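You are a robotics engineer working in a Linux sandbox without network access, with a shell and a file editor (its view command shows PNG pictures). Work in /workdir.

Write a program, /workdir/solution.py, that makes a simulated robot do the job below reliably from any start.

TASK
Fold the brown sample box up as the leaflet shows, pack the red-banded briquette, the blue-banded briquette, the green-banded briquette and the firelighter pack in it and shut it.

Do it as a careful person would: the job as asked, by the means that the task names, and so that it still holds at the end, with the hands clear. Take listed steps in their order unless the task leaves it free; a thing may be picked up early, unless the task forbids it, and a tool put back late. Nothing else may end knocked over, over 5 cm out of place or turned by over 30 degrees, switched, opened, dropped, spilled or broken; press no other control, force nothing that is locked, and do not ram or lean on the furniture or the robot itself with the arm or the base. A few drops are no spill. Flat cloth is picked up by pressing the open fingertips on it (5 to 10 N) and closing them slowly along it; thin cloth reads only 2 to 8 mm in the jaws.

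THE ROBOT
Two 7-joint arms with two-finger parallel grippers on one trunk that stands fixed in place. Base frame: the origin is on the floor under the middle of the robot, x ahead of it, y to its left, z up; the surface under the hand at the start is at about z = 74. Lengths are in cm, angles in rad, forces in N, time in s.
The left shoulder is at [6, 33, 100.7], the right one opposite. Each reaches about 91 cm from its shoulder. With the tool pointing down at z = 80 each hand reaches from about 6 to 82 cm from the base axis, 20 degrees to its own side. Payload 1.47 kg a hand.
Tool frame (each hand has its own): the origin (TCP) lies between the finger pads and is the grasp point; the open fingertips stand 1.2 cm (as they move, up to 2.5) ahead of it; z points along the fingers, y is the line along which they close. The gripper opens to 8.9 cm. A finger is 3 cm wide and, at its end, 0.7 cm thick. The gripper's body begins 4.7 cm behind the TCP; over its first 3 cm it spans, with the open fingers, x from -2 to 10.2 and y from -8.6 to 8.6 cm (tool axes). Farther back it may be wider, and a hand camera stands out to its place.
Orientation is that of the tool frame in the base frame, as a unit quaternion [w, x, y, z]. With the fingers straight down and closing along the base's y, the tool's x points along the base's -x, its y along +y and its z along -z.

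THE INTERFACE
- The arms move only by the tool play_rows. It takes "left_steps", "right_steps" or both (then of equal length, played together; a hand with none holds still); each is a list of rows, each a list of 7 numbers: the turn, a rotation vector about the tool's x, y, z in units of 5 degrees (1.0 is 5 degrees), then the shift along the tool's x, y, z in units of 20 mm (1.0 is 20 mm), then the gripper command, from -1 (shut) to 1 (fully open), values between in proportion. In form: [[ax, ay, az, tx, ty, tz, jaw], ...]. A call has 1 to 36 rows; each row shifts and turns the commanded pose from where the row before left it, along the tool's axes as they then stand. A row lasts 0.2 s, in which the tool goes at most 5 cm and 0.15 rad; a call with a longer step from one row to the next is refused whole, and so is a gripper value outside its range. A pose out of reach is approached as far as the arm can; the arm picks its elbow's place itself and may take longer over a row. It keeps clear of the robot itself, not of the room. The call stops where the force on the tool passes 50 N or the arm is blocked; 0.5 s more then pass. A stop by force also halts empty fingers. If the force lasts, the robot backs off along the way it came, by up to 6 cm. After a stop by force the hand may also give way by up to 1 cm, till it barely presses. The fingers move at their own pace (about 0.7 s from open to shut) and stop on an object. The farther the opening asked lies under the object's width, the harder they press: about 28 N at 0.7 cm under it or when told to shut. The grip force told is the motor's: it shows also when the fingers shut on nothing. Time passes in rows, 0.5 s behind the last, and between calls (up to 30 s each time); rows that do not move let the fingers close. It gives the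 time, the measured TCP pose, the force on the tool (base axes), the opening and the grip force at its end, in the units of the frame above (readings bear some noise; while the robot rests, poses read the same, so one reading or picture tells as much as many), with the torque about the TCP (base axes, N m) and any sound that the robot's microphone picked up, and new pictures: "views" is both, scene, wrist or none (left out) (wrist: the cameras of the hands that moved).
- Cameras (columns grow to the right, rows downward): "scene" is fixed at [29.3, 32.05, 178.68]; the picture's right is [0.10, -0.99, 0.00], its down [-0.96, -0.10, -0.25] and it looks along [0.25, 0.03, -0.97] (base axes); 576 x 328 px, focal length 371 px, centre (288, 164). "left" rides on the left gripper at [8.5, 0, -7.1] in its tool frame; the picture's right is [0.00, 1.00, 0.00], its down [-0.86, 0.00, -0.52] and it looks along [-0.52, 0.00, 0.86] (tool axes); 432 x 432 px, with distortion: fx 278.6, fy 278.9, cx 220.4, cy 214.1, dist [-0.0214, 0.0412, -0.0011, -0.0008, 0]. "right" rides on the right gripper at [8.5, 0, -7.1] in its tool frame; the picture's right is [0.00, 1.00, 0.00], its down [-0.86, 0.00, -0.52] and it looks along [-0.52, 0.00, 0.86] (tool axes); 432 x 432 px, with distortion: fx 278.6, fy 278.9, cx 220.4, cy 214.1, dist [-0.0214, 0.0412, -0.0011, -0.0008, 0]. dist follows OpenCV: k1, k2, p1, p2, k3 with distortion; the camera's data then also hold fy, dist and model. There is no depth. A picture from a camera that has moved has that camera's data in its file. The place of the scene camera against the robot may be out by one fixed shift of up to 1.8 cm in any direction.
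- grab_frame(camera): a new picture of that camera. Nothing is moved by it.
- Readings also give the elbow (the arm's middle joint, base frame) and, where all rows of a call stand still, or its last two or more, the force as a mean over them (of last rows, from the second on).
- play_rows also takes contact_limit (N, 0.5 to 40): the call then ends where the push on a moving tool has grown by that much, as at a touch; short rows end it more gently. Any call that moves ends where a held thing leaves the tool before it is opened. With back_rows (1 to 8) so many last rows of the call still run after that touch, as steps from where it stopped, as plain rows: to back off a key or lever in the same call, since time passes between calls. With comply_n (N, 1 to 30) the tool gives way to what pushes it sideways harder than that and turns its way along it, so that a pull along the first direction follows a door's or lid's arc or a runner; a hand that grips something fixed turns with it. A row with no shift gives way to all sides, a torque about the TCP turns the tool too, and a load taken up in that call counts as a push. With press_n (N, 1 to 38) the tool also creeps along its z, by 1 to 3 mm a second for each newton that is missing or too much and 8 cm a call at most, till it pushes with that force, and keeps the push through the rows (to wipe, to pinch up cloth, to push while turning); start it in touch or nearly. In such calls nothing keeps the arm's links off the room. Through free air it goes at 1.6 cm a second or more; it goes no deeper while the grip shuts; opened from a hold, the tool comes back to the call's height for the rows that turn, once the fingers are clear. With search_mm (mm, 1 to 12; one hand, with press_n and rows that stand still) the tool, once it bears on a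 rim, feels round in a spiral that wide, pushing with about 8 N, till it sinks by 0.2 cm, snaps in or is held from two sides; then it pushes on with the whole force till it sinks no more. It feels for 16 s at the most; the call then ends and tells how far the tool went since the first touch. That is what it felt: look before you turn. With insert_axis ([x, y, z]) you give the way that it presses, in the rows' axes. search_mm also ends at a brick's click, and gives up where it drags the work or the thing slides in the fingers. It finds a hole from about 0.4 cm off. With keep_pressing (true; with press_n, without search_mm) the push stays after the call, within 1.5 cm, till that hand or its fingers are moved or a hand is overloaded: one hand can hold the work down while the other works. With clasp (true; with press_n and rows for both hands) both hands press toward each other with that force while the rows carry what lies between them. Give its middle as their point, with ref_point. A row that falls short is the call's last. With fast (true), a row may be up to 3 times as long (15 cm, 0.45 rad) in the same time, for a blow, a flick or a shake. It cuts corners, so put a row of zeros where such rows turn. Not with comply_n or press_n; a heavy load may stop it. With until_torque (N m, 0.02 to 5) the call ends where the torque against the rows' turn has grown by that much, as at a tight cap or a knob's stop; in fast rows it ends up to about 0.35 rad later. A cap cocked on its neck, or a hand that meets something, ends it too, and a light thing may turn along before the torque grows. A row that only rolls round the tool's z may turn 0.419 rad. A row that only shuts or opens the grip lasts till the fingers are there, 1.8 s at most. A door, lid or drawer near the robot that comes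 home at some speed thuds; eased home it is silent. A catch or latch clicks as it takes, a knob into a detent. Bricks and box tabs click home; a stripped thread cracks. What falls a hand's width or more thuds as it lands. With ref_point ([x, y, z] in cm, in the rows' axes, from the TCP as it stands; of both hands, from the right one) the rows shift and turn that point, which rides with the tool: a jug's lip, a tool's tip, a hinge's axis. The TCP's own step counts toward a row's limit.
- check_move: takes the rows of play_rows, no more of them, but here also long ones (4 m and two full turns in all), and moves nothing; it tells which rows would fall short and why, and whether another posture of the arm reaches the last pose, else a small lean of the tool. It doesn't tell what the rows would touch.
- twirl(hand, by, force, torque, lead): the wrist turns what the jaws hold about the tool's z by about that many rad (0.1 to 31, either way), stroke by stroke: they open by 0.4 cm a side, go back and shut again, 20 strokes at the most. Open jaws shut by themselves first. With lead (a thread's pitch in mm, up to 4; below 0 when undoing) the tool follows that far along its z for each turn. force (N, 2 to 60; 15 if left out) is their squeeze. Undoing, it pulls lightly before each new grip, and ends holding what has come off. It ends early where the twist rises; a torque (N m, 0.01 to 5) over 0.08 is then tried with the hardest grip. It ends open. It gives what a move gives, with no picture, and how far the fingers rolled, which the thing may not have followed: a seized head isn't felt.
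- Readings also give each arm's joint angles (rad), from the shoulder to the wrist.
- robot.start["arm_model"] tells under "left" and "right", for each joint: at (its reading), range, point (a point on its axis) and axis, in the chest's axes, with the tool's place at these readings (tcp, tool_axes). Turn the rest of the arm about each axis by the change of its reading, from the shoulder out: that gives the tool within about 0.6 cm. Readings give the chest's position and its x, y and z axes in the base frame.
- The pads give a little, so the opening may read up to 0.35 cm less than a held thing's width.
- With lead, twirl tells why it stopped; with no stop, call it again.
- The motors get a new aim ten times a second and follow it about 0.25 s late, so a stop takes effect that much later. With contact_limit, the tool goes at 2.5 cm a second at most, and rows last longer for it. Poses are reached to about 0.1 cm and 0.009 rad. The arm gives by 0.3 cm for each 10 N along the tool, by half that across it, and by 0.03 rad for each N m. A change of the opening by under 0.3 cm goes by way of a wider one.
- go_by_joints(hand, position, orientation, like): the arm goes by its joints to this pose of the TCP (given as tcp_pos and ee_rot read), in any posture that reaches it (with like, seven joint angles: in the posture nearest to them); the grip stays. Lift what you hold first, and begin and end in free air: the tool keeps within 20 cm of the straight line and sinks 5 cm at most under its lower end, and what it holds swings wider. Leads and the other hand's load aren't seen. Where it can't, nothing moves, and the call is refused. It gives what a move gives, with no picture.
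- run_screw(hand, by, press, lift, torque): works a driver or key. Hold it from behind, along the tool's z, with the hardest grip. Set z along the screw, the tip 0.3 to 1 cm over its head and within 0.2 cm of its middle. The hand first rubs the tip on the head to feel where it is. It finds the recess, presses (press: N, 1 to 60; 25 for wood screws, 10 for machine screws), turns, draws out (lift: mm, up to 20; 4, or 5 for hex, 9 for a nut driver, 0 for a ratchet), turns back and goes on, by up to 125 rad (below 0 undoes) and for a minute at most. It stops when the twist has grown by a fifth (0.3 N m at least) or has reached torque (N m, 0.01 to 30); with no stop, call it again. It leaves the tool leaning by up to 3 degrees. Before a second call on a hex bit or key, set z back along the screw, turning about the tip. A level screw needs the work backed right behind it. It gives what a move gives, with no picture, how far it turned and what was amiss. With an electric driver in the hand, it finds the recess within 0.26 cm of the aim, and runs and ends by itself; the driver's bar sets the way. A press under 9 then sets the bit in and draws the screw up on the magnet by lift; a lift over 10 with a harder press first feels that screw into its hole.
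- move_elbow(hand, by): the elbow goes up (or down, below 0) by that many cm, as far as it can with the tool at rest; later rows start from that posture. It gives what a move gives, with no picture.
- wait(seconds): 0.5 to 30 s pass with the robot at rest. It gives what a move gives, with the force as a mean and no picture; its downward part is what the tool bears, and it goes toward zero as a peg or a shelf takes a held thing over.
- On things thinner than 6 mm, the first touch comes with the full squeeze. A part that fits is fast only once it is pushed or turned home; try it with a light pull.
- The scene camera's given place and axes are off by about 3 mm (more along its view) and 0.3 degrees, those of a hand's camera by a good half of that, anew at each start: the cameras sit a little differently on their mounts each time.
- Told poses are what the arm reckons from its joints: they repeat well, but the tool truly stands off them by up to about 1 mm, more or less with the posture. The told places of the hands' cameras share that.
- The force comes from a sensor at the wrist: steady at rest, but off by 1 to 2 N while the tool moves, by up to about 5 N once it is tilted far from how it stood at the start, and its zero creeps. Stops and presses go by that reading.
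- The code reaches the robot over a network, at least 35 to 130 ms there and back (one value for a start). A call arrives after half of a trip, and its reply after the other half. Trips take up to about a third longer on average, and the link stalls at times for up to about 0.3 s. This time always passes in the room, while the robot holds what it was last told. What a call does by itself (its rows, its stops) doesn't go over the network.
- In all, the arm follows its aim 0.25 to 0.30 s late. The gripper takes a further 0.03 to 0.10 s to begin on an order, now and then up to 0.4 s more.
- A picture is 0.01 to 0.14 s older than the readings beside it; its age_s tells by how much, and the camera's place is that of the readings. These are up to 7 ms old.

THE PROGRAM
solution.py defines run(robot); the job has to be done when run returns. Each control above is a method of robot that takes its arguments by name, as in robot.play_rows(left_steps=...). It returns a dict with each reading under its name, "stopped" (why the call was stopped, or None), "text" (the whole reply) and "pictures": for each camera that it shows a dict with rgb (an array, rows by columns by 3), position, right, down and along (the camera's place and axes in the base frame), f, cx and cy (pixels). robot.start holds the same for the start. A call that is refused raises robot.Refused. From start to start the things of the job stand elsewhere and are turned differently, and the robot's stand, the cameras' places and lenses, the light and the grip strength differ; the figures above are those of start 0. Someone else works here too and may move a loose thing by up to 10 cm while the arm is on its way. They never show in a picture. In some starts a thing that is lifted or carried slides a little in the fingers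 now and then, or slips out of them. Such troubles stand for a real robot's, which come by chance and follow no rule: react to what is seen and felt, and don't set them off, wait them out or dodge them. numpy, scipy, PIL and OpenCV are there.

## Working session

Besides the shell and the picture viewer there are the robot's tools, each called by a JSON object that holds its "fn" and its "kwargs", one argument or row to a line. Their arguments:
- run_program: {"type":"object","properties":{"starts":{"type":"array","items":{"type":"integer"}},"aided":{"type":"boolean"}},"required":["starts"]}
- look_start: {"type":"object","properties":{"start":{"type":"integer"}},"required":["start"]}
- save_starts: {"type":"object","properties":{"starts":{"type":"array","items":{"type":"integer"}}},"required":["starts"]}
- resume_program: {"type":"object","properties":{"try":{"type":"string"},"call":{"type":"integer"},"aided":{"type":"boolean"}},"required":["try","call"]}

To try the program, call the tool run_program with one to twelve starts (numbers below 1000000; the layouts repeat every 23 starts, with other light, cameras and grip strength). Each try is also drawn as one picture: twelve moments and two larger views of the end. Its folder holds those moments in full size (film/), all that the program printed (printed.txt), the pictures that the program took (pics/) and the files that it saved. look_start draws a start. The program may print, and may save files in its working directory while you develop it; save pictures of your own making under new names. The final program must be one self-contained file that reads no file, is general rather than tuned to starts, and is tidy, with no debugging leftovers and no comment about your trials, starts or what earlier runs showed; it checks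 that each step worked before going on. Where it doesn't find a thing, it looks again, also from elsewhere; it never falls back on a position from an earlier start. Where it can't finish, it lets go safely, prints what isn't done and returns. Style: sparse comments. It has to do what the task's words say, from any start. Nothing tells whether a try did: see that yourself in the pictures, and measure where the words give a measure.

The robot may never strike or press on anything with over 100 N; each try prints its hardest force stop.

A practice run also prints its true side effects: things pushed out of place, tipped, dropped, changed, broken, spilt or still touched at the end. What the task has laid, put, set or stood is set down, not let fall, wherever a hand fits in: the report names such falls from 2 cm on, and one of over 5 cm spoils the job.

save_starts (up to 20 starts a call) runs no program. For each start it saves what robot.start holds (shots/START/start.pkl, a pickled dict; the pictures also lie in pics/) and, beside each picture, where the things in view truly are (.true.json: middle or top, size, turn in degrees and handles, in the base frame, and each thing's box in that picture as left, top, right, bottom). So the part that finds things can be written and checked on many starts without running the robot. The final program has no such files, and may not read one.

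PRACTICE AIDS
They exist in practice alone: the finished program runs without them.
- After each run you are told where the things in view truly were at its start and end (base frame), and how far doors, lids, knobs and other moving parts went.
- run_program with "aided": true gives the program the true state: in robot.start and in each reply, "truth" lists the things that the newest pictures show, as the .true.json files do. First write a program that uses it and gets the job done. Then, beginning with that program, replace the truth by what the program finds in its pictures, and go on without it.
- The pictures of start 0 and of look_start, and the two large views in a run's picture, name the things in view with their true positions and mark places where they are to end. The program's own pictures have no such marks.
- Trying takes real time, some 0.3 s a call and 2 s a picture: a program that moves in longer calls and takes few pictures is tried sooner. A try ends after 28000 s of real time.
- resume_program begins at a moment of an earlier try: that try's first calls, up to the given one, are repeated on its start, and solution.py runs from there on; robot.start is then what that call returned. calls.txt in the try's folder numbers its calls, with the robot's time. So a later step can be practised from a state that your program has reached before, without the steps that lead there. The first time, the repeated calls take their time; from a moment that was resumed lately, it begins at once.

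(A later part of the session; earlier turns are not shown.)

{"fn": "run_program", "kwargs": {
  "starts": [2010,3019,2012,2013,2014,2015,2016,2017,2018,2019,2020,2021]
}}

```text
start 2010: the program ran to its end; ended at 971 s after 534 calls; force stops 0; side effects: none; picture: runs/063_start2010/film.png
truly, at the start (base frame, cm): brown sample box middle [55.3, 6.0, 74.1], turned -117.0 degrees; red-banded briquette middle [41.4, 36.1, 75.7], turned 53.0 degrees; brown sample box inside top [55.4, 5.9, 74.3], turned -117.0 degrees; blue-banded briquette middle [41.5, 49.7, 75.7], turned 172.0 degrees; green-banded briquette middle [59.5, 30.5, 75.7], turned 5.0 degrees; firelighter pack middle [52.8, 39.7, 75.3], turned 95.0 degrees; brown sample box front wall middle [46.5, 10.4, 74.1], turned to -0.0 degrees (shut 90.0, open 0.0); brown sample box wall top middle [44.0, 11.7, 74.1], turned to 0.0 degrees (shut 90.0, open 0.0); brown sample box inner wall middle [41.5, 12.9, 74.1], turned to 0.0 degrees (shut 90.0, open 0.0); brown sample box right front ear middle [40.7, -0.8, 74.1], turned to -0.0 degrees (shut 90.0, open 0.0); brown sample box left front ear middle [52.1, 21.7, 74.1], turned to -0.0 degrees (shut 90.0, open 0.0); brown sample box right side middle [49.6, -5.3, 74.1], turned to 0.0 degrees (shut 90.0, open 0.0); brown sample box left side middle [61.0, 17.2, 74.1], turned to 0.0 degrees (shut 90.0, open 0.0); brown sample box back wall middle [64.1, 1.5, 74.1], turned to -0.0 degrees (shut 90.0, open 0.0); brown sample box right back ear middle [58.3, -9.7, 74.1], turned to 0.0 degrees (shut 90.0, open 0.0); brown sample box left back ear middle [69.7, 12.7, 74.1], turned to 0.0 degrees (shut 90.0, open 0.0)
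truly, at the end (base frame, cm): brown sample box middle [49.8, 8.9, 74.1], turned 90.0 degrees; red-banded briquette middle [49.9, 2.1, 76.0], turned 0.0 degrees; brown sample box inside top [49.7, 8.9, 74.3], turned 90.0 degrees; blue-banded briquette middle [49.6, 5.6, 76.0], turned -180.0 degrees; green-banded briquette middle [49.8, 9.1, 76.0], turned 1.0 degrees; firelighter pack middle [50.2, 14.3, 75.6], turned 0.0 degrees; folded green t-shirt middle [60.7, -27.0, 77.1], turned -89.0 degrees; brown sample box left lid wing middle [49.5, -0.8, 77.3], turned to 91.0 degrees (shut 90.0, open 0.0); brown sample box left side middle [49.9, -1.3, 76.6], turned to 89.5 degrees (shut 90.0, open 0.0); brown sample box left back ear middle [42.8, 1.4, 76.6], turned to 89.7 degrees (shut 90.0, open 0.0); folded green t-shirt middle [61.0, -26.5, 75.0], turned -91.0 degrees; brown sample box right lid wing middle [49.4, 18.5, 77.3], turned to 91.2 degrees (shut 90.0, open 0.0); brown sample box right side middle [49.8, 19.0, 76.6], turned to 89.5 degrees (shut 90.0, open 0.0); brown sample box right back ear middle [42.7, 16.2, 76.6], turned to 89.7 degrees (shut 90.0, open 0.0); brown sample box lid middle [49.1, 8.9, 79.2], turned to 91.5 degrees (shut 90.0, open 0.0); brown sample box back wall middle [42.3, 8.8, 76.6], turned to 87.4 degrees (shut 90.0, open 0.0)
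truly, parts that move: brown sample box front wall turns from 90 (shut) to 0 (open) degrees: -0 at the start, -0.3 to 90.6 on the way, 89.4 at the end; brown sample box wall top turns from 90 (shut) to 0 (open) degrees: 0 at the start, 0 to 97.3 on the way, 84.9 at the end; brown sample box inner wall turns from 90 (shut) to 0 (open) degrees: 0 at the start, 0 to 109.1 on the way, 94.3 at the end; brown sample box right front ear turns from 90 (shut) to 0 (open) degrees: -0 at the start, -78.6 to 144.1 on the way, 89.6 at the end; brown sample box left front ear turns from 90 (shut) to 0 (open) degrees: -0 at the start, -78.9 to 145.5 on the way, 89.6 at the end; brown sample box right side turns from 90 (shut) to 0 (open) degrees: 0 at the start, 0 to 161 on the way, 89.5 at the end; brown sample box left side turns from 90 (shut) to 0 (open) degrees: 0 at the start, 0 to 161.4 on the way, 89.5 at the end; brown sample box back wall turns from 90 (shut) to 0 (open) degrees: -0 at the start, -0.1 to 87.4 on the way, 87.4 at the end

start 3019: the program ran to its end; ended at 1118 s after 636 calls; force stops 0; side effects: none; picture: runs/063_start3019/film.png
truly, at the start (base frame, cm): brown sample box middle [47.6, 15.9, 74.1], turned -111.0 degrees; red-banded briquette middle [41.8, 37.1, 75.7], turned 142.0 degrees; brown sample box inside top [47.8, 15.9, 74.3], turned -111.0 degrees; blue-banded briquette middle [53.6, 53.5, 75.7], turned 2.0 degrees; green-banded briquette middle [62.2, 59.4, 75.7], turned 178.0 degrees; firelighter pack middle [62.1, 40.7, 75.3], turned -23.0 degrees; brown sample box left front ear middle [42.7, 31.3, 74.1], turned to -0.0 degrees (shut 90.0, open 0.0); brown sample box inner wall middle [33.2, 21.4,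 74.1], turned to -0.0 degrees (shut 90.0, open 0.0); brown sample box wall top middle [35.8, 20.4, 74.1], turned to -0.0 degrees (shut 90.0, open 0.0); brown sample box right side middle [43.1, 4.2, 74.1], turned to 0.0 degrees (shut 90.0, open 0.0); brown sample box right front ear middle [33.8, 7.7, 74.1], turned to -0.0 degrees (shut 90.0, open 0.0); brown sample box front wall middle [38.4, 19.5, 74.1], turned to -0.0 degrees (shut 90.0, open 0.0); brown sample box right back ear middle [52.3, 0.7, 74.1], turned to 0.0 degrees (shut 90.0, open 0.0); brown sample box left side middle [52.1, 27.7, 74.1], turned to 0.0 degrees (shut 90.0, open 0.0); brown sample box back wall middle [56.8, 12.4, 74.1], turned to -0.0 degrees (shut 90.0, open 0.0); brown sample box right lid wing middle [61.8, -1.8, 74.1], turned to 0.0 degrees (shut 90.0, open 0.0)
truly, at the end (base frame, cm): brown sample box middle [49.7, 13.3, 74.1], turned 91.0 degrees; red-banded briquette middle [50.1, 6.4, 76.0], turned -179.0 degrees; brown sample box inside top [49.5, 13.3, 74.3], turned 91.0 degrees; blue-banded briquette middle [49.4, 9.9, 76.0], turned 1.0 degrees; green-banded briquette middle [49.5, 13.5, 76.1], turned -179.0 degrees; firelighter pack middle [49.8, 18.9, 75.6], turned 0.0 degrees; folded green t-shirt middle [60.7, -22.0, 77.1], turned -89.0 degrees; brown sample box left lid wing middle [49.4, 3.6, 77.3], turned to 90.5 degrees (shut 90.0, open 0.0); brown sample box left side middle [49.8, 3.1, 76.6], turned to 89.6 degrees (shut 90.0, open 0.0); brown sample box left back ear middle [42.7, 5.8, 76.6], turned to 90.0 degrees (shut 90.0, open 0.0); folded green t-shirt middle [61.0, -21.5, 75.0], turned -91.0 degrees; brown sample box right lid wing middle [49.2,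 23.0, 77.3], turned to 89.6 degrees (shut 90.0, open 0.0); brown sample box right side middle [49.6, 23.5, 76.6], turned to 89.6 degrees (shut 90.0, open 0.0); brown sample box right back ear middle [42.5, 20.6, 76.6], turned to 90.0 degrees (shut 90.0, open 0.0); brown sample box back wall middle [42.1, 13.2, 76.6], turned to 87.4 degrees (shut 90.0, open 0.0); brown sample box lid middle [48.9, 13.3, 79.2], turned to 91.7 degrees (shut 90.0, open 0.0)
truly, parts that move: brown sample box left front ear turns from 90 (shut) to 0 (open) degrees: -0 at the start, -78.9 to 141.8 on the way, 89.6 at the end; brown sample box inner wall turns from 90 (shut) to 0 (open) degrees: -0 at the start, -0 to 108.3 on the way, 93.1 at the end; brown sample box wall top turns from 90 (shut) to 0 (open) degrees: -0 at the start, -0 to 97.2 on the way, 86 at the end; brown sample box right side turns from 90 (shut) to 0 (open) degrees: 0 at the start, 0 to 161 on the way, 89.6 at the end; brown sample box right front ear turns from 90 (shut) to 0 (open) degrees: -0 at the start, -78.4 to 148.5 on the way, 89.6 at the end; brown sample box front wall turns from 90 (shut) to 0 (open) degrees: -0 at the start, -0.3 to 90.6 on the way, 89.4 at the end; brown sample box right back ear turns from 90 (shut) to 0 (open) degrees: 0 at the start, -78.4 to 169.9 on the way, 90 at the end; brown sample box left side turns from 90 (shut) to 0 (open) degrees: 0 at the start, 0 to 161.4 on the way, 89.6 at the end

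start 2012: the program ran to its end; ended at 980 s after 539 calls; force stops 0; side effects: none; picture: runs/063_start2012/film.png
truly, at the start (base frame, cm): brown sample box middle [57.0, 15.0, 74.1], turned -98.0 degrees; red-banded briquette middle [50.7, 36.8, 75.7], turned 174.0 degrees; brown sample box inside top [57.1, 15.0, 74.3], turned -98.0 degrees; blue-banded briquette middle [74.7, 46.0, 75.7], turned 32.0 degrees; green-banded briquette middle [63.1, 38.2, 75.7], turned -131.0 degrees; firelighter pack middle [60.7, 56.4, 75.3], turned -33.0 degrees; brown sample box right front ear middle [45.4, 3.9, 74.1], turned to -0.0 degrees (shut 90.0, open 0.0); brown sample box right side middle [55.3, 2.5, 74.1], turned to 0.0 degrees (shut 90.0, open 0.0); brown sample box front wall middle [47.2, 16.3, 74.1], turned to -0.0 degrees (shut 90.0, open 0.0); brown sample box wall top middle [44.4, 16.7, 74.1], turned to -0.0 degrees (shut 90.0, open 0.0); brown sample box inner wall middle [41.7, 17.1, 74.1], turned to -0.0 degrees (shut 90.0, open 0.0); brown sample box right back ear middle [65.1, 1.3, 74.1], turned to 0.0 degrees (shut 90.0, open 0.0); brown sample box back wall middle [66.8, 13.8, 74.1], turned to -0.0 degrees (shut 90.0, open 0.0); folded green t-shirt middle [65.7, -21.9, 77.1], turned -89.0 degrees; folded green t-shirt middle [66.0, -21.5, 75.0], turned -91.0 degrees; brown sample box right lid wing middle [74.8, 1.0, 74.1], turned to 0.0 degrees (shut 90.0, open 0.0)
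truly, at the end (base frame, cm): brown sample box middle [49.7, 13.4, 74.1], turned 91.0 degrees; red-banded briquette middle [49.9, 6.9, 76.1], turned -179.0 degrees; brown sample box inside top [49.5, 13.4, 74.3], turned 91.0 degrees; blue-banded briquette middle [49.6, 10.7, 76.0], turned 1.0 degrees; green-banded briquette middle [49.6, 14.2, 76.0], turned -179.0 degrees; firelighter pack middle [49.7, 19.5, 75.6], turned 0.0 degrees; brown sample box left lid wing middle [49.4, 3.7, 77.3], turned to 89.5 degrees (shut 90.0, open 0.0); brown sample box left side middle [49.8, 3.3, 76.6], turned to 89.6 degrees (shut 90.0, open 0.0); brown sample box left back ear middle [42.7, 6.0, 76.6], turned to 90.1 degrees (shut 90.0, open 0.0); folded green t-shirt middle [65.7, -21.9, 77.1], turned -89.0 degrees; folded green t-shirt middle [66.0, -21.5, 75.0], turned -91.0 degrees; brown sample box right lid wing middle [49.2, 23.1, 77.3], turned to 90.8 degrees (shut 90.0, open 0.0); brown sample box right side middle [49.6, 23.6, 76.6], turned to 89.6 degrees (shut 90.0, open 0.0); brown sample box lid middle [49.0, 13.4, 79.2], turned to 91.6 degrees (shut 90.0, open 0.0); brown sample box right back ear middle [42.5, 20.8, 76.6], turned to 90.2 degrees (shut 90.0, open 0.0); brown sample box back wall middle [42.1, 13.4, 76.6], turned to 87.4 degrees (shut 90.0, open 0.0)
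truly, parts that move: brown sample box right front ear turns from 90 (shut) to 0 (open) degrees: -0 at the start, -77.4 to 147.6 on the way, 89.6 at the end; brown sample box right side turns from 90 (shut) to 0 (open) degrees: 0 at the start, 0 to 160.7 on the way, 89.6 at the end; brown sample box front wall turns from 90 (shut) to 0 (open) degrees: -0 at the start, -0.2 to 90.6 on the way, 89.4 at the end; brown sample box wall top turns from 90 (shut) to 0 (open) degrees: -0 at the start, -0 to 97 on the way, 86.1 at the end; brown sample box inner wall turns from 90 (shut) to 0 (open) degrees: -0 at the start, -0 to 109.9 on the way, 93.1 at the end; brown sample box right back ear turns from 90 (shut) to 0 (open) degrees: 0 at the start, -77.4 to 169.8 on the way, 90.2 at the end; brown sample box back wall turns from 90 (shut) to 0 (open) degrees: -0 at the start, -0 to 87.4 on the way, 87.4 at the end; brown sample box right lid wing turns from 90 (shut) to 0 (open) degrees: 0 at the start, 0 to 167.1 on the way, 90.8 at the end

start 2013: the program ran to its end; ended at 946 s after 512 calls; force stops 0; side effects: none; picture: runs/063_start2013/film.png
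truly, at the start (base frame, cm): brown sample box middle [53.9, 18.1, 74.1], turned -105.0 degrees; red-banded briquette middle [44.2, 44.1, 75.7], turned -69.0 degrees; brown sample box inside top [54.1, 18.0, 74.3], turned -105.0 degrees; blue-banded briquette middle [42.9, 56.5, 75.7], turned 147.0 degrees; green-banded briquette middle [72.3, 48.6, 75.7], turned 103.0 degrees; firelighter pack middle [58.6, 58.5, 75.3], turned 13.0 degrees; brown sample box right front ear middle [41.0, 8.4, 74.1], turned to -0.0 degrees (shut 90.0, open 0.0); brown sample box right side middle [50.7, 5.9, 74.1], turned to 0.0 degrees (shut 90.0, open 0.0); brown sample box wall top middle [41.6, 21.3, 74.1], turned to -0.0 degrees (shut 90.0, open 0.0); brown sample box front wall middle [44.3, 20.6, 74.1], turned to -0.0 degrees (shut 90.0, open 0.0); brown sample box left front ear middle [47.4, 32.8, 74.1], turned to -0.0 degrees (shut 90.0, open 0.0); brown sample box inner wall middle [39.0, 21.9, 74.1], turned to 0.0 degrees (shut 90.0, open 0.0); brown sample box right back ear middle [60.2, 3.4, 74.1], turned to 0.0 degrees (shut 90.0, open 0.0); brown sample box left side middle [57.1, 30.3, 74.1], turned to 0.0 degrees (shut 90.0, open 0.0); brown sample box back wall middle [63.4, 15.6, 74.1], turned to -0.0 degrees (shut 90.0, open 0.0); folded green t-shirt middle [60.7, -17.0, 77.1], turned -89.0 degrees
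truly, at the end (base frame, cm): brown sample box middle [49.2, 18.6, 74.1], turned 91.0 degrees; red-banded briquette middle [49.5, 12.2, 76.1], turned 1.0 degrees; brown sample box inside top [49.1, 18.6, 74.3], turned 91.0 degrees; blue-banded briquette middle [49.3, 15.8, 76.0], turned -179.0 degrees; green-banded briquette middle [49.3, 19.3, 76.0], turned -179.0 degrees; firelighter pack middle [49.1, 24.8, 75.6], turned 0.0 degrees; folded green t-shirt middle [60.7, -17.0, 77.1], turned -89.0 degrees; brown sample box left lid wing middle [49.0, 8.9, 77.3], turned to 90.0 degrees (shut 90.0, open 0.0); brown sample box left side middle [49.3, 8.4, 76.6], turned to 89.6 degrees (shut 90.0, open 0.0); brown sample box left back ear middle [42.3, 11.1, 76.6], turned to 90.5 degrees (shut 90.0, open 0.0); folded green t-shirt middle [61.0, -16.5, 75.0], turned -91.0 degrees; brown sample box right lid wing middle [48.7, 28.2, 77.3], turned to 90.5 degrees (shut 90.0, open 0.0); brown sample box right side middle [49.1, 28.7, 76.6], turned to 89.7 degrees (shut 90.0, open 0.0); brown sample box lid middle [48.5, 18.5, 79.1], turned to 92.0 degrees (shut 90.0, open 0.0); brown sample box back wall middle [41.7, 18.5, 76.6], turned to 87.5 degrees (shut 90.0, open 0.0); brown sample box right back ear middle [42.1, 25.9, 76.6], turned to 90.6 degrees (shut 90.0, open 0.0)
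truly, parts that move: brown sample box right front ear turns from 90 (shut) to 0 (open) degrees: -0 at the start, -77.6 to 145.6 on the way, 89.6 at the end; brown sample box right side turns from 90 (shut) to 0 (open) degrees: 0 at the start, 0 to 160.8 on the way, 89.7 at the end; brown sample box wall top turns from 90 (shut) to 0 (open) degrees: -0 at the start, -0 to 96.9 on the way, 85.4 at the end; brown sample box front wall turns from 90 (shut) to 0 (open) degrees: -0 at the start, -0.2 to 90.6 on the way, 89.4 at the end; brown sample box left front ear turns from 90 (shut) to 0 (open) degrees: -0 at the start, -78.9 to 145.3 on the way, 89.6 at the end; brown sample box inner wall turns from 90 (shut) to 0 (open) degrees: 0 at the start, 0 to 104.8 on the way, 93.8 at the end; brown sample box right back ear turns from 90 (shut) to 0 (open) degrees: 0 at the start, -77.6 to 168.8 on the way, 90.6 at the end; brown sample box left side turns from 90 (shut) to 0 (open) degrees: 0 at the start, 0 to 161.3 on the way, 89.6 at the end

start 2014: the program ran to its end; ended at 893 s after 499 calls; force stops 0; side effects: none; picture: runs/063_start2014/film.png
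truly, at the start (base frame, cm): brown sample box middle [46.7, 10.0, 74.1], turned -107.0 degrees; red-banded briquette middle [56.3, 31.4, 75.7], turned -27.0 degrees; brown sample box inside top [46.8, 9.9, 74.3], turned -107.0 degrees; blue-banded briquette middle [41.8, 36.3, 75.7], turned -54.0 degrees; green-banded briquette middle [49.8, 49.1, 75.7], turned -176.0 degrees; firelighter pack middle [63.6, 44.3, 75.3], turned 97.0 degrees; brown sample box right back ear middle [52.4, -4.9, 74.1], turned to 0.0 degrees (shut 90.0, open 0.0); brown sample box back wall middle [56.1, 7.1, 74.1], turned to -0.0 degrees (shut 90.0, open 0.0); brown sample box right side middle [43.0, -2.1, 74.1], turned to 0.0 degrees (shut 90.0, open 0.0); brown sample box right lid wing middle [62.0, -6.7, 74.1], turned to 0.0 degrees (shut 90.0, open 0.0); brown sample box lid middle [65.1, 4.4, 74.1], turned to 0.0 degrees (shut 90.0, open 0.0); brown sample box right front ear middle [33.4, 0.8, 74.1], turned to -0.0 degrees (shut 90.0, open 0.0); brown sample box front wall middle [37.2, 12.8, 74.1], turned to -0.0 degrees (shut 90.0, open 0.0); brown sample box left back ear middle [59.7, 19.2, 74.1], turned to 0.0 degrees (shut 90.0, open 0.0); brown sample box left side middle [50.3, 22.0, 74.1], turned to 0.0 degrees (shut 90.0, open 0.0); brown sample box wall top middle [34.5, 13.6, 74.1], turned to -0.0 degrees (shut 90.0, open 0.0)
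truly, at the end (base frame, cm): brown sample box middle [49.8, 8.5, 74.1], turned 90.0 degrees; red-banded briquette middle [49.9, 1.8, 76.1], turned 1.0 degrees; brown sample box inside top [49.6, 8.5, 74.3], turned 90.0 degrees; blue-banded briquette middle [49.6, 5.6, 76.1], turned 1.0 degrees; green-banded briquette middle [49.6, 9.2, 76.1], turned -179.0 degrees; firelighter pack middle [49.8, 14.7, 75.6], turned 0.0 degrees; folded green t-shirt middle [60.7, -27.0, 77.1], turned -89.0 degrees; brown sample box left lid wing middle [49.5, -1.2, 77.3], turned to 91.0 degrees (shut 90.0, open 0.0); brown sample box left side middle [49.9, -1.7, 76.6], turned to 89.6 degrees (shut 90.0, open 0.0); brown sample box left back ear middle [42.8, 1.0, 76.6], turned to 89.8 degrees (shut 90.0, open 0.0); folded green t-shirt middle [61.0, -26.6, 75.0], turned -91.0 degrees; brown sample box right lid wing middle [49.3, 18.2, 77.3], turned to 90.6 degrees (shut 90.0, open 0.0); brown sample box right side middle [49.7, 18.7, 76.6], turned to 89.6 degrees (shut 90.0, open 0.0); brown sample box right back ear middle [42.7, 15.9, 76.6], turned to 89.8 degrees (shut 90.0, open 0.0); brown sample box lid middle [49.1, 8.5, 79.2], turned to 91.6 degrees (shut 90.0, open 0.0); brown sample box back wall middle [42.3, 8.5, 76.6], turned to 87.4 degrees (shut 90.0, open 0.0)
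truly, parts that move: brown sample box right back ear turns from 90 (shut) to 0 (open) degrees: 0 at the start, -78.6 to 168.5 on the way, 89.8 at the end; brown sample box back wall turns from 90 (shut) to 0 (open) degrees: -0 at the start, -0.1 to 87.4 on the way, 87.4 at the end; brown sample box right side turns from 90 (shut) to 0 (open) degrees: 0 at the start, 0 to 161 on the way, 89.6 at the end; brown sample box right lid wing turns from 90 (shut) to 0 (open) degrees: 0 at the start, 0 to 166.9 on the way, 90.6 at the end; brown sample box lid turns from 90 (shut) to 0 (open) degrees: 0 at the start, -2.2 to 92.2 on the way, 91.6 at the end; brown sample box right front ear turns from 90 (shut) to 0 (open) degrees: -0 at the start, -78.6 to 146.4 on the way, 89.6 at the end; brown sample box front wall turns from 90 (shut) to 0 (open) degrees: -0 at the start, -0.3 to 90.5 on the way, 89.4 at the end; brown sample box left back ear turns from 90 (shut) to 0 (open) degrees: 0 at the start, -78.9 to 168.1 on the way, 89.8 at the end

start 2015: the program ran to its end; ended at 1094 s after 607 calls; force stops 0; side effects: none; picture: runs/063_start2015/film.png
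truly, at the start (base frame, cm): brown sample box middle [55.6, 18.1, 74.1], turned -127.0 degrees; red-banded briquette middle [66.0, 37.3, 75.7], turned -63.0 degrees; brown sample box inside top [55.7, 18.0, 74.3], turned -127.0 degrees; blue-banded briquette middle [45.7, 50.2, 75.7], turned 88.0 degrees; green-banded briquette middle [67.5, 56.3, 75.7], turned 169.0 degrees; firelighter pack middle [54.3, 42.1, 75.3], turned -142.0 degrees; brown sample box right side middle [48.0, 8.1, 74.1], turned to 0.0 degrees (shut 90.0, open 0.0); brown sample box right front ear middle [40.0, 14.1, 74.1], turned to -0.0 degrees (shut 90.0, open 0.0); brown sample box right back ear middle [55.8, 2.1, 74.1], turned to 0.0 degrees (shut 90.0, open 0.0); brown sample box front wall middle [47.7, 24.1, 74.1], turned to -0.0 degrees (shut 90.0, open 0.0); brown sample box back wall middle [63.5, 12.1, 74.1], turned to 0.0 degrees (shut 90.0, open 0.0); brown sample box wall top middle [45.5, 25.8, 74.1], turned to -0.0 degrees (shut 90.0, open 0.0); brown sample box inner wall middle [43.3, 27.4, 74.1], turned to 0.0 degrees (shut 90.0, open 0.0); brown sample box right lid wing middle [64.1, -2.9, 74.1], turned to 0.0 degrees (shut 90.0, open 0.0); brown sample box lid middle [70.9, 6.5, 74.1], turned to 0.0 degrees (shut 90.0, open 0.0); brown sample box left side middle [63.2, 28.2, 74.1], turned to 0.0 degrees (shut 90.0, open 0.0)
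truly, at the end (base frame, cm): brown sample box middle [49.5, 13.9, 74.1], turned 91.0 degrees; red-banded briquette middle [49.7, 6.7, 76.1], turned 1.0 degrees; brown sample box inside top [49.3, 13.9, 74.3], turned 91.0 degrees; blue-banded briquette middle [49.4, 10.6, 76.1], turned 1.0 degrees; green-banded briquette middle [49.0, 14.8, 76.1], turned -180.0 degrees; firelighter pack middle [49.4, 20.1, 75.6], turned -180.0 degrees; brown sample box left lid wing middle [49.2, 4.2, 77.2], turned to 90.0 degrees (shut 90.0, open 0.0); brown sample box left side middle [49.6, 3.8, 76.6], turned to 89.7 degrees (shut 90.0, open 0.0); folded green t-shirt middle [65.7, -22.0, 77.1], turned -89.0 degrees; brown sample box left back ear middle [42.6, 6.4, 76.6], turned to 91.5 degrees (shut 90.0, open 0.0); folded green t-shirt middle [66.0, -21.6, 75.0], turned -91.0 degrees; brown sample box right lid wing middle [49.0, 23.6, 77.2], turned to 89.5 degrees (shut 90.0, open 0.0); brown sample box right side middle [49.3, 24.1, 76.6], turned to 89.6 degrees (shut 90.0, open 0.0); brown sample box lid middle [48.8, 13.9, 79.1], turned to 92.0 degrees (shut 90.0, open 0.0); brown sample box right back ear middle [42.4, 21.3, 76.6], turned to 91.4 degrees (shut 90.0, open 0.0); brown sample box back wall middle [42.0, 13.8, 76.6], turned to 87.6 degrees (shut 90.0, open 0.0)
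truly, parts that move: brown sample box right side turns from 90 (shut) to 0 (open) degrees: 0 at the start, 0 to 160.9 on the way, 89.6 at the end; brown sample box right front ear turns from 90 (shut) to 0 (open) degrees: -0 at the start, -78.1 to 143.6 on the way, 89.6 at the end; brown sample box right back ear turns from 90 (shut) to 0 (open) degrees: 0 at the start, -78.1 to 169.2 on the way, 91.4 at the end; brown sample box front wall turns from 90 (shut) to 0 (open) degrees: -0 at the start, -0.3 to 90.6 on the way, 89.4 at the end; brown sample box back wall turns from 90 (shut) to 0 (open) degrees: 0 at the start, -0.1 to 87.6 on the way, 87.6 at the end; brown sample box wall top turns from 90 (shut) to 0 (open) degrees: -0 at the start, -0 to 97.1 on the way, 85.9 at the end; brown sample box inner wall turns from 90 (shut) to 0 (open) degrees: 0 at the start, 0 to 110.1 on the way, 93.3 at the end; brown sample box right lid wing turns from 90 (shut) to 0 (open) degrees: 0 at the start, 0 to 164.8 on the way, 89.5 at the end

start 2016: the program ran to its end; ended at 1066 s after 583 calls; force stops 0; side effects: none; picture: runs/063_start2016/film.png
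truly, at the start (base frame, cm): brown sample box middle [52.7, 9.5, 74.1], turned -128.0 degrees; red-banded briquette middle [50.6, 42.8, 75.7], turned 160.0 degrees; brown sample box inside top [52.9, 9.4, 74.3], turned -128.0 degrees; blue-banded briquette middle [50.9, 32.8, 75.7], turned 115.0 degrees; green-banded briquette middle [67.0, 33.6, 75.7], turned 6.0 degrees; firelighter pack middle [39.3, 34.1, 75.3], turned 69.0 degrees; brown sample box right side middle [44.9, -0.4, 74.1], turned to -0.0 degrees (shut 90.0, open 0.0); brown sample box right back ear middle [52.6, -6.4, 74.1], turned to 0.0 degrees (shut 90.0, open 0.0); brown sample box back wall middle [60.5, 3.4, 74.1], turned to 0.0 degrees (shut 90.0, open 0.0); brown sample box right front ear middle [37.1, 5.8, 74.1], turned to -0.0 degrees (shut 90.0, open 0.0); brown sample box right lid wing middle [60.9, -11.6, 74.1], turned to 0.0 degrees (shut 90.0, open 0.0); brown sample box left front ear middle [52.7, 25.6, 74.1], turned to -0.0 degrees (shut 90.0, open 0.0); brown sample box front wall middle [45.0, 15.7, 74.1], turned to -0.0 degrees (shut 90.0, open 0.0); brown sample box lid middle [67.8, -2.4, 74.1], turned to 0.0 degrees (shut 90.0, open 0.0); brown sample box wall top middle [42.8, 17.4, 74.1], turned to 0.0 degrees (shut 90.0, open 0.0); brown sample box inner wall middle [40.6, 19.1, 74.1], turned to 0.0 degrees (shut 90.0, open 0.0)
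truly, at the end (base frame, cm): brown sample box middle [49.8, 8.5, 74.1], turned 91.0 degrees; red-banded briquette middle [50.2, 1.7, 76.1], turned -179.0 degrees; brown sample box inside top [49.7, 8.5, 74.3], turned 91.0 degrees; blue-banded briquette middle [49.7, 5.2, 76.1], turned -179.0 degrees; green-banded briquette middle [49.8, 9.5, 76.1], turned 1.0 degrees; firelighter pack middle [49.9, 14.7, 75.6], turned 1.0 degrees; folded green t-shirt middle [60.7, -27.0, 77.1], turned -89.0 degrees; brown sample box left lid wing middle [49.6, -1.2, 77.3], turned to 90.6 degrees (shut 90.0, open 0.0); brown sample box left side middle [50.0, -1.6, 76.6], turned to 89.6 degrees (shut 90.0, open 0.0); brown sample box left back ear middle [42.8, 1.0, 76.6], turned to 89.8 degrees (shut 90.0, open 0.0); folded green t-shirt middle [61.0, -26.5, 75.0], turned -91.0 degrees; brown sample box right lid wing middle [49.3, 18.2, 77.3], turned to 91.0 degrees (shut 90.0, open 0.0); brown sample box right side middle [49.7, 18.7, 76.6], turned to 89.6 degrees (shut 90.0, open 0.0); brown sample box right back ear middle [42.6, 15.8, 76.6], turned to 89.8 degrees (shut 90.0, open 0.0); brown sample box lid middle [49.1, 8.5, 79.2], turned to 91.5 degrees (shut 90.0, open 0.0); brown sample box back wall middle [42.3, 8.4, 76.6], turned to 87.4 degrees (shut 90.0, open 0.0)
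truly, parts that move: brown sample box right side turns from 90 (shut) to 0 (open) degrees: -0 at the start, -0 to 161 on the way, 89.6 at the end; brown sample box right back ear turns from 90 (shut) to 0 (open) degrees: 0 at the start, -78.4 to 168.6 on the way, 89.8 at the end; brown sample box back wall turns from 90 (shut) to 0 (open) degrees: 0 at the start, -0.1 to 87.4 on the way, 87.4 at the end; brown sample box right front ear turns from 90 (shut) to 0 (open) degrees: -0 at the start, -78.4 to 147.8 on the way, 89.6 at the end; brown sample box right lid wing turns from 90 (shut) to 0 (open) degrees: 0 at the start, 0 to 166.6 on the way, 91 at the end; brown sample box left front ear turns from 90 (shut) to 0 (open) degrees: -0 at the start, -78.9 to 144.2 on the way, 89.6 at the end; brown sample box front wall turns from 90 (shut) to 0 (open) degrees: -0 at the start, -0.5 to 90.6 on the way, 89.4 at the end; brown sample box lid turns from 90 (shut) to 0 (open) degrees: 0 at the start, -2.2 to 92.2 on the way, 91.5 at the end
Trouble: stopped in row 10 (left hand): the force on the tool changed by as much as was asked; the commanded pose now lies on the row's line, as far along as the tool got

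start 2017: the program ran to its end; ended at 930 s after 507 calls; force stops 0; side effects: none; picture: runs/063_start2017/film.png
truly, at the start (base frame, cm): brown sample box middle [57.8, 14.2, 74.1], turned -115.0 degrees; red-banded briquette middle [44.0, 33.5, 75.7], turned 22.0 degrees; brown sample box inside top [58.0, 14.1, 74.3], turned -115.0 degrees; blue-banded briquette middle [55.0, 48.6, 75.7], turned -6.0 degrees; green-banded briquette middle [42.3, 48.9, 75.7], turned -102.0 degrees; firelighter pack middle [64.5, 36.8, 75.3], turned -16.0 degrees; brown sample box right front ear middle [43.4, 7.0, 74.1], turned to -0.0 degrees (shut 90.0, open 0.0); brown sample box right side middle [52.4, 2.7, 74.1], turned to 0.0 degrees (shut 90.0, open 0.0); brown sample box right back ear middle [61.3, -1.4, 74.1], turned to 0.0 degrees (shut 90.0, open 0.0); brown sample box front wall middle [48.9, 18.4, 74.1], turned to -0.0 degrees (shut 90.0, open 0.0); brown sample box wall top middle [46.3, 19.5, 74.1], turned to -0.0 degrees (shut 90.0, open 0.0); brown sample box inner wall middle [43.9, 20.7, 74.1], turned to -0.0 degrees (shut 90.0, open 0.0); brown sample box back wall middle [66.7, 10.0, 74.1], turned to -0.0 degrees (shut 90.0, open 0.0); brown sample box left front ear middle [54.1, 29.8, 74.1], turned to -0.0 degrees (shut 90.0, open 0.0); brown sample box right lid wing middle [70.6, -4.6, 74.1], turned to 0.0 degrees (shut 90.0, open 0.0); brown sample box left side middle [63.2, 25.6, 74.1], turned to 0.0 degrees (shut 90.0, open 0.0)
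truly, at the end (base frame, cm): brown sample box middle [49.8, 8.5, 74.1], turned 90.0 degrees; red-banded briquette middle [50.0, 1.6, 76.1], turned 0.0 degrees; brown sample box inside top [49.7, 8.5, 74.3], turned 90.0 degrees; blue-banded briquette middle [49.8, 5.1, 76.1], turned 0.0 degrees; green-banded briquette middle [50.0, 9.4, 76.1], turned 180.0 degrees; firelighter pack middle [50.2, 14.7, 75.6], turned 0.0 degrees; folded green t-shirt middle [60.7, -27.0, 77.1], turned -89.0 degrees; brown sample box left lid wing middle [49.5, -1.2, 77.3], turned to 90.7 degrees (shut 90.0, open 0.0); brown sample box left side middle [49.9, -1.7, 76.6], turned to 89.6 degrees (shut 90.0, open 0.0); brown sample box left back ear middle [42.8, 1.1, 76.6], turned to 90.0 degrees (shut 90.0, open 0.0); folded green t-shirt middle [61.0, -26.5, 75.0], turned -91.0 degrees; brown sample box right lid wing middle [49.5, 18.2, 77.3], turned to 90.5 degrees (shut 90.0, open 0.0); brown sample box right side middle [49.8, 18.6, 76.6], turned to 89.6 degrees (shut 90.0, open 0.0); brown sample box right back ear middle [42.8, 15.9, 76.6], turned to 90.0 degrees (shut 90.0, open 0.0); brown sample box lid middle [49.1, 8.5, 79.2], turned to 91.4 degrees (shut 90.0, open 0.0); brown sample box back wall middle [42.3, 8.5, 76.6], turned to 87.4 degrees (shut 90.0, open 0.0)
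truly, parts that move: brown sample box right front ear turns from 90 (shut) to 0 (open) degrees: -0 at the start, -78.1 to 146.7 on the way, 89.6 at the end; brown sample box right side turns from 90 (shut) to 0 (open) degrees: 0 at the start, 0 to 160.9 on the way, 89.6 at the end; brown sample box right back ear turns from 90 (shut) to 0 (open) degrees: 0 at the start, -78 to 169.1 on the way, 90 at the end; brown sample box front wall turns from 90 (shut) to 0 (open) degrees: -0 at the start, -0.3 to 90.6 on the way, 89.4 at the end; brown sample box wall top turns from 90 (shut) to 0 (open) degrees: -0 at the start, -0 to 97.2 on the way, 87.2 at the end; brown sample box inner wall turns from 90 (shut) to 0 (open) degrees: -0 at the start, -0 to 109.6 on the way, 92 at the end; brown sample box back wall turns from 90 (shut) to 0 (open) degrees: -0 at the start, -0.2 to 87.4 on the way, 87.4 at the end; brown sample box left front ear turns from 90 (shut) to 0 (open) degrees: -0 at the start, -78.9 to 145.2 on the way, 89.6 at the end

start 2018: the program ran to its end; ended at 923 s after 518 calls; force stops 0; side effects: none; picture: runs/063_start2018/film.png
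truly, at the start (base frame, cm): brown sample box middle [52.0, 18.3, 74.1], turned -107.0 degrees; red-banded briquette middle [41.4, 37.4, 75.7], turned 11.0 degrees; brown sample box inside top [52.2, 18.2, 74.3], turned -107.0 degrees; blue-banded briquette middle [48.4, 51.9, 75.7], turned -177.0 degrees; green-banded briquette middle [53.2, 37.5, 75.7], turned 18.0 degrees; firelighter pack middle [65.7, 43.2, 75.3], turned 174.0 degrees; brown sample box right side middle [48.4, 6.2, 74.1], turned to 0.0 degrees (shut 90.0, open 0.0); brown sample box right front ear middle [38.8, 9.1, 74.1], turned to -0.0 degrees (shut 90.0, open 0.0); brown sample box front wall middle [42.6, 21.1, 74.1], turned to -0.0 degrees (shut 90.0, open 0.0); brown sample box right back ear middle [57.8, 3.4, 74.1], turned to 0.0 degrees (shut 90.0, open 0.0); brown sample box wall top middle [39.9, 21.9, 74.1], turned to -0.0 degrees (shut 90.0, open 0.0); brown sample box inner wall middle [37.3, 22.7, 74.1], turned to -0.0 degrees (shut 90.0, open 0.0); brown sample box back wall middle [61.5, 15.4, 74.1], turned to -0.0 degrees (shut 90.0, open 0.0); brown sample box right lid wing middle [67.4, 1.6, 74.1], turned to 0.0 degrees (shut 90.0, open 0.0); brown sample box left side middle [55.7, 30.4, 74.1], turned to 0.0 degrees (shut 90.0, open 0.0); brown sample box left front ear middle [46.1, 33.2, 74.1], turned to -0.0 degrees (shut 90.0, open 0.0)
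truly, at the end (base frame, cm): brown sample box middle [49.6, 13.6, 74.1], turned 91.0 degrees; red-banded briquette middle [49.7, 6.9, 76.1], turned 1.0 degrees; brown sample box inside top [49.4, 13.6, 74.3], turned 91.0 degrees; blue-banded briquette middle [49.7, 10.5, 76.1], turned -179.0 degrees; green-banded briquette middle [49.4, 14.9, 76.1], turned 1.0 degrees; firelighter pack middle [49.5, 19.5, 75.6], turned 180.0 degrees; folded green t-shirt middle [60.7, -22.0, 77.1], turned -89.0 degrees; brown sample box left lid wing middle [49.3, 3.9, 77.3], turned to 88.6 degrees (shut 90.0, open 0.0); brown sample box left side middle [49.7, 3.5, 76.6], turned to 89.5 degrees (shut 90.0, open 0.0); brown sample box left back ear middle [42.6, 6.1, 76.6], turned to 89.7 degrees (shut 90.0, open 0.0); folded green t-shirt middle [61.0, -21.6, 75.0], turned -91.0 degrees; brown sample box right lid wing middle [49.1, 23.3, 77.3], turned to 90.5 degrees (shut 90.0, open 0.0); brown sample box right side middle [49.5, 23.8, 76.6], turned to 89.6 degrees (shut 90.0, open 0.0); brown sample box right back ear middle [42.4, 20.9, 76.6], turned to 89.7 degrees (shut 90.0, open 0.0); brown sample box lid middle [48.9, 13.6, 79.2], turned to 91.7 degrees (shut 90.0, open 0.0); brown sample box back wall middle [42.1, 13.5, 76.6], turned to 87.4 degrees (shut 90.0, open 0.0)
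truly, parts that move: brown sample box right side turns from 90 (shut) to 0 (open) degrees: 0 at the start, 0 to 161 on the way, 89.6 at the end; brown sample box right front ear turns from 90 (shut) to 0 (open) degrees: -0 at the start, -78.4 to 145.2 on the way, 89.6 at the end; brown sample box front wall turns from 90 (shut) to 0 (open) degrees: -0 at the start, -0.3 to 90.6 on the way, 89.4 at the end; brown sample box right back ear turns from 90 (shut) to 0 (open) degrees: 0 at the start, -78.4 to 169.2 on the way, 89.7 at the end; brown sample box wall top turns from 90 (shut) to 0 (open) degrees: -0 at the start, -0 to 97.5 on the way, 85.3 at the end; brown sample box inner wall turns from 90 (shut) to 0 (open) degrees: -0 at the start, -0 to 109.2 on the way, 93.8 at the end; brown sample box back wall turns from 90 (shut) to 0 (open) degrees: -0 at the start, -0.1 to 87.4 on the way, 87.4 at the end; brown sample box right lid wing turns from 90 (shut) to 0 (open) degrees: 0 at the start, 0 to 166.4 on the way, 90.5 at the end

start 2019: the program ran to its end; ended at 1032 s after 559 calls; force stops 0; side effects: none; picture: runs/063_start2019/film.png
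truly, at the start (base frame, cm): brown sample box middle [58.1, 6.4, 74.1], turned -56.0 degrees; red-banded briquette middle [54.6, 48.5, 75.7], turned -57.0 degrees; brown sample box inside top [58.3, 6.5, 74.3], turned -56.0 degrees; blue-banded briquette middle [54.5, 33.0, 75.7], turned -180.0 degrees; green-banded briquette middle [42.8, 40.2, 75.7], turned -9.0 degrees; firelighter pack middle [65.6, 37.9, 75.3], turned -67.0 degrees; brown sample box front wall middle [49.9, 1.0, 74.1], turned to -0.0 degrees (shut 90.0, open 0.0); brown sample box wall top middle [47.6, -0.5, 74.1], turned to -0.0 degrees (shut 90.0, open 0.0); brown sample box inner wall middle [45.3, -2.1, 74.1], turned to 0.0 degrees (shut 90.0, open 0.0); brown sample box left front ear middle [42.8, 11.4, 74.1], turned to -0.0 degrees (shut 90.0, open 0.0); brown sample box left side middle [51.2, 17.0, 74.1], turned to 0.0 degrees (shut 90.0, open 0.0); brown sample box right front ear middle [56.8, -9.6, 74.1], turned to -0.0 degrees (shut 90.0, open 0.0); brown sample box right side middle [65.1, -4.1, 74.1], turned to 0.0 degrees (shut 90.0, open 0.0); brown sample box back wall middle [66.4, 11.9, 74.1], turned to -0.0 degrees (shut 90.0, open 0.0); brown sample box left back ear middle [59.3, 22.4, 74.1], turned to 0.0 degrees (shut 90.0, open 0.0); brown sample box right back ear middle [73.3, 1.4, 74.1], turned to 0.0 degrees (shut 90.0, open 0.0)
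truly, at the end (base frame, cm): brown sample box middle [49.9, 8.9, 74.1], turned 91.0 degrees; red-banded briquette middle [49.9, 2.2, 76.1], turned 1.0 degrees; brown sample box inside top [49.7, 8.9, 74.3], turned 91.0 degrees; blue-banded briquette middle [49.8, 5.7, 76.1], turned -179.0 degrees; green-banded briquette middle [49.8, 9.7, 76.1], turned 1.0 degrees; firelighter pack middle [50.1, 15.3, 75.6], turned 1.0 degrees; folded green t-shirt middle [60.7, -27.0, 77.1], turned -89.0 degrees; brown sample box left lid wing middle [49.7, -0.8, 77.3], turned to 90.2 degrees (shut 90.0, open 0.0); brown sample box left side middle [50.0, -1.3, 76.6], turned to 89.6 degrees (shut 90.0, open 0.0); brown sample box left back ear middle [43.0, 1.4, 76.6], turned to 91.4 degrees (shut 90.0, open 0.0); folded green t-shirt middle [61.0, -26.6, 75.0], turned -91.0 degrees; brown sample box right lid wing middle [49.3, 18.6, 77.3], turned to 90.7 degrees (shut 90.0, open 0.0); brown sample box right side middle [49.7, 19.1, 76.6], turned to 89.7 degrees (shut 90.0, open 0.0); brown sample box right back ear middle [42.7, 16.2, 76.6], turned to 91.4 degrees (shut 90.0, open 0.0); brown sample box lid middle [49.2, 8.9, 79.1], turned to 91.8 degrees (shut 90.0, open 0.0); brown sample box back wall middle [42.4, 8.8, 76.6], turned to 87.6 degrees (shut 90.0, open 0.0)
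truly, parts that move: brown sample box front wall turns from 90 (shut) to 0 (open) degrees: -0 at the start, -0.2 to 90.5 on the way, 89.4 at the end; brown sample box wall top turns from 90 (shut) to 0 (open) degrees: -0 at the start, -0 to 97.1 on the way, 84.4 at the end; brown sample box inner wall turns from 90 (shut) to 0 (open) degrees: 0 at the start, 0 to 109 on the way, 94.8 at the end; brown sample box left front ear turns from 90 (shut) to 0 (open) degrees: -0 at the start, -78.9 to 144.3 on the way, 89.6 at the end; brown sample box left side turns from 90 (shut) to 0 (open) degrees: 0 at the start, 0 to 161.2 on the way, 89.6 at the end; brown sample box right front ear turns from 90 (shut) to 0 (open) degrees: -0 at the start, -78.8 to 141.7 on the way, 89.6 at the end; brown sample box right side turns from 90 (shut) to 0 (open) degrees: 0 at the start, 0 to 161.2 on the way, 89.7 at the end; brown sample box back wall turns from 90 (shut) to 0 (open) degrees: -0 at the start, -0.1 to 87.6 on the way, 87.6 at the end
Trouble: stopped in row 10 (left hand): the held thing left the tool; the commanded pose is now the measured one

start 2020: the program ran to its end; ended at 1055 s after 575 calls; force stops 0; side effects: none; picture: runs/063_start2020/film.png
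truly, at the start (base frame, cm): brown sample box middle [53.4, 6.1, 74.1], turned -75.0 degrees; red-banded briquette middle [42.9, 32.7, 75.7], turned 115.0 degrees; brown sample box inside top [53.6, 6.2, 74.3], turned -75.0 degrees; blue-banded briquette middle [59.9, 52.0, 75.7], turned 162.0 degrees; green-banded briquette middle [56.1, 35.0, 75.7], turned 4.0 degrees; firelighter pack middle [57.4, 44.0, 75.3], turned -169.0 degrees; brown sample box front wall middle [43.9, 3.6, 74.1], turned to -0.0 degrees (shut 90.0, open 0.0); brown sample box right front ear middle [47.1, -8.6, 74.1], turned to -0.0 degrees (shut 90.0, open 0.0); brown sample box wall top middle [41.2, 2.8, 74.1], turned to -0.0 degrees (shut 90.0, open 0.0); brown sample box inner wall middle [38.5, 2.1, 74.1], turned to -0.0 degrees (shut 90.0, open 0.0); brown sample box right side middle [56.7, -6.0, 74.1], turned to 0.0 degrees (shut 90.0, open 0.0); brown sample box left front ear middle [40.5, 15.7, 74.1], turned to -0.0 degrees (shut 90.0, open 0.0); brown sample box back wall middle [62.9, 8.7, 74.1], turned to -0.0 degrees (shut 90.0, open 0.0); brown sample box right back ear middle [66.2, -3.4, 74.1], turned to 0.0 degrees (shut 90.0, open 0.0); brown sample box left side middle [50.1, 18.3, 74.1], turned to 0.0 degrees (shut 90.0, open 0.0); folded green t-shirt middle [60.7, -27.0, 77.1], turned -89.0 degrees
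truly, at the end (base frame, cm): brown sample box middle [49.5, 8.8, 74.1], turned 90.0 degrees; red-banded briquette middle [49.6, 2.0, 76.1], turned -179.0 degrees; brown sample box inside top [49.3, 8.8, 74.3], turned 90.0 degrees; blue-banded briquette middle [49.6, 5.6, 76.1], turned -179.0 degrees; green-banded briquette middle [49.4, 9.2, 76.1], turned 1.0 degrees; firelighter pack middle [49.5, 14.5, 75.6], turned -180.0 degrees; folded green t-shirt middle [60.7, -27.0, 77.1], turned -89.0 degrees; brown sample box left lid wing middle [49.1, -0.8, 77.3], turned to 91.0 degrees (shut 90.0, open 0.0); brown sample box left side middle [49.5, -1.3, 76.6], turned to 89.5 degrees (shut 90.0, open 0.0); brown sample box left back ear middle [42.4, 1.4, 76.6], turned to 89.7 degrees (shut 90.0, open 0.0); folded green t-shirt middle [61.0, -26.6, 75.0], turned -91.0 degrees; brown sample box right lid wing middle [49.0, 18.5, 77.3], turned to 90.8 degrees (shut 90.0, open 0.0); brown sample box right side middle [49.4, 19.0, 76.6], turned to 89.6 degrees (shut 90.0, open 0.0); brown sample box right back ear middle [42.4, 16.2, 76.6], turned to 89.8 degrees (shut 90.0, open 0.0); brown sample box lid middle [48.8, 8.8, 79.1], turned to 91.9 degrees (shut 90.0, open 0.0); brown sample box back wall middle [42.0, 8.8, 76.6], turned to 87.4 degrees (shut 90.0, open 0.0)
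truly, parts that move: brown sample box front wall turns from 90 (shut) to 0 (open) degrees: -0 at the start, -0.4 to 90.6 on the way, 89.4 at the end; brown sample box right front ear turns from 90 (shut) to 0 (open) degrees: -0 at the start, -78.8 to 146.6 on the way, 89.6 at the end; brown sample box wall top turns from 90 (shut) to 0 (open) degrees: -0 at the start, -0 to 97 on the way, 85.2 at the end; brown sample box inner wall turns from 90 (shut) to 0 (open) degrees: -0 at the start, -0 to 110.1 on the way, 93.9 at the end; brown sample box right side turns from 90 (shut) to 0 (open) degrees: 0 at the start, 0 to 161.1 on the way, 89.6 at the end; brown sample box left front ear turns from 90 (shut) to 0 (open) degrees: -0 at the start, -78.9 to 141.5 on the way, 89.6 at the end; brown sample box back wall turns from 90 (shut) to 0 (open) degrees: -0 at the start, -0.1 to 87.4 on the way, 87.4 at the end; brown sample box right back ear turns from 90 (shut) to 0 (open) degrees: 0 at the start, -78.9 to 167.7 on the way, 89.8 at the end

start 2021: the program ran to its end; ended at 949 s after 521 calls; force stops 0; side effects: none; picture: runs/063_start2021/film.png
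truly, at the start (base frame, cm): brown sample box middle [51.4, 11.1, 74.1], turned -108.0 degrees; red-banded briquette middle [50.7, 49.1, 75.7], turned 19.0 degrees; brown sample box inside top [51.6, 11.0, 74.3], turned -108.0 degrees; blue-banded briquette middle [43.0, 35.4, 75.7], turned -83.0 degrees; green-banded briquette middle [52.1, 33.1, 75.7], turned -28.0 degrees; firelighter pack middle [66.9, 48.4, 75.3], turned -114.0 degrees; brown sample box right side middle [47.5, -0.9, 74.1], turned to 0.0 degrees (shut 90.0, open 0.0); brown sample box right front ear middle [38.0, 2.2, 74.1], turned to -0.0 degrees (shut 90.0, open 0.0); brown sample box right back ear middle [56.8, -3.9, 74.1], turned to 0.0 degrees (shut 90.0, open 0.0); brown sample box front wall middle [42.0, 14.2, 74.1], turned to -0.0 degrees (shut 90.0, open 0.0); brown sample box wall top middle [39.4, 15.0, 74.1], turned to -0.0 degrees (shut 90.0, open 0.0); brown sample box back wall middle [60.8, 8.0, 74.1], turned to -0.0 degrees (shut 90.0, open 0.0); brown sample box inner wall middle [36.8, 15.9, 74.1], turned to -0.0 degrees (shut 90.0, open 0.0); brown sample box left front ear middle [45.8, 26.2, 74.1], turned to -0.0 degrees (shut 90.0, open 0.0); brown sample box right lid wing middle [66.4, -6.0, 74.1], turned to 0.0 degrees (shut 90.0, open 0.0); brown sample box left side middle [55.3, 23.1, 74.1], turned to 0.0 degrees (shut 90.0, open 0.0)
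truly, at the end (base frame, cm): brown sample box middle [49.5, 8.7, 74.1], turned 90.0 degrees; red-banded briquette middle [49.9, 1.9, 76.0], turned 1.0 degrees; brown sample box inside top [49.4, 8.7, 74.3], turned 90.0 degrees; blue-banded briquette middle [49.3, 5.4, 76.0], turned 1.0 degrees; green-banded briquette middle [49.4, 9.4, 76.1], turned 1.0 degrees; firelighter pack middle [49.6, 14.6, 75.6], turned -180.0 degrees; folded green t-shirt middle [60.7, -27.0, 77.1], turned -89.0 degrees; brown sample box left lid wing middle [49.2, -1.0, 77.3], turned to 89.3 degrees (shut 90.0, open 0.0); brown sample box left side middle [49.6, -1.5, 76.6], turned to 89.6 degrees (shut 90.0, open 0.0); brown sample box left back ear middle [42.5, 1.3, 76.6], turned to 90.7 degrees (shut 90.0, open 0.0); folded green t-shirt middle [61.0, -26.5, 75.0], turned -91.0 degrees; brown sample box right lid wing middle [49.1, 18.4, 77.3], turned to 90.7 degrees (shut 90.0, open 0.0); brown sample box right side middle [49.5, 18.9, 76.6], turned to 89.6 degrees (shut 90.0, open 0.0); brown sample box right back ear middle [42.5, 16.1, 76.6], turned to 90.7 degrees (shut 90.0, open 0.0); brown sample box lid middle [48.8, 8.7, 79.1], turned to 91.7 degrees (shut 90.0, open 0.0); brown sample box back wall middle [42.0, 8.7, 76.6], turned to 87.5 degrees (shut 90.0, open 0.0)
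truly, parts that move: brown sample box right side turns from 90 (shut) to 0 (open) degrees: 0 at the start, 0 to 161.2 on the way, 89.6 at the end; brown sample box right front ear turns from 90 (shut) to 0 (open) degrees: -0 at the start, -78.9 to 148 on the way, 89.6 at the end; brown sample box right back ear turns from 90 (shut) to 0 (open) degrees: 0 at the start, -78.9 to 168.8 on the way, 90.7 at the end; brown sample box front wall turns from 90 (shut) to 0 (open) degrees: -0 at the start, -0.1 to 90.6 on the way, 89.4 at the end; brown sample box wall top turns from 90 (shut) to 0 (open) degrees: -0 at the start, -0 to 97.5 on the way, 86.1 at the end; brown sample box back wall turns from 90 (shut) to 0 (open) degrees: -0 at the start, -1.9 to 90.6 on the way, 87.5 at the end; brown sample box inner wall turns from 90 (shut) to 0 (open) degrees: -0 at the start, -0 to 108 on the way, 93 at the end; brown sample box left front ear turns from 90 (shut) to 0 (open) degrees: -0 at the start, -78.8 to 143.1 on the way, 89.6 at the end
```

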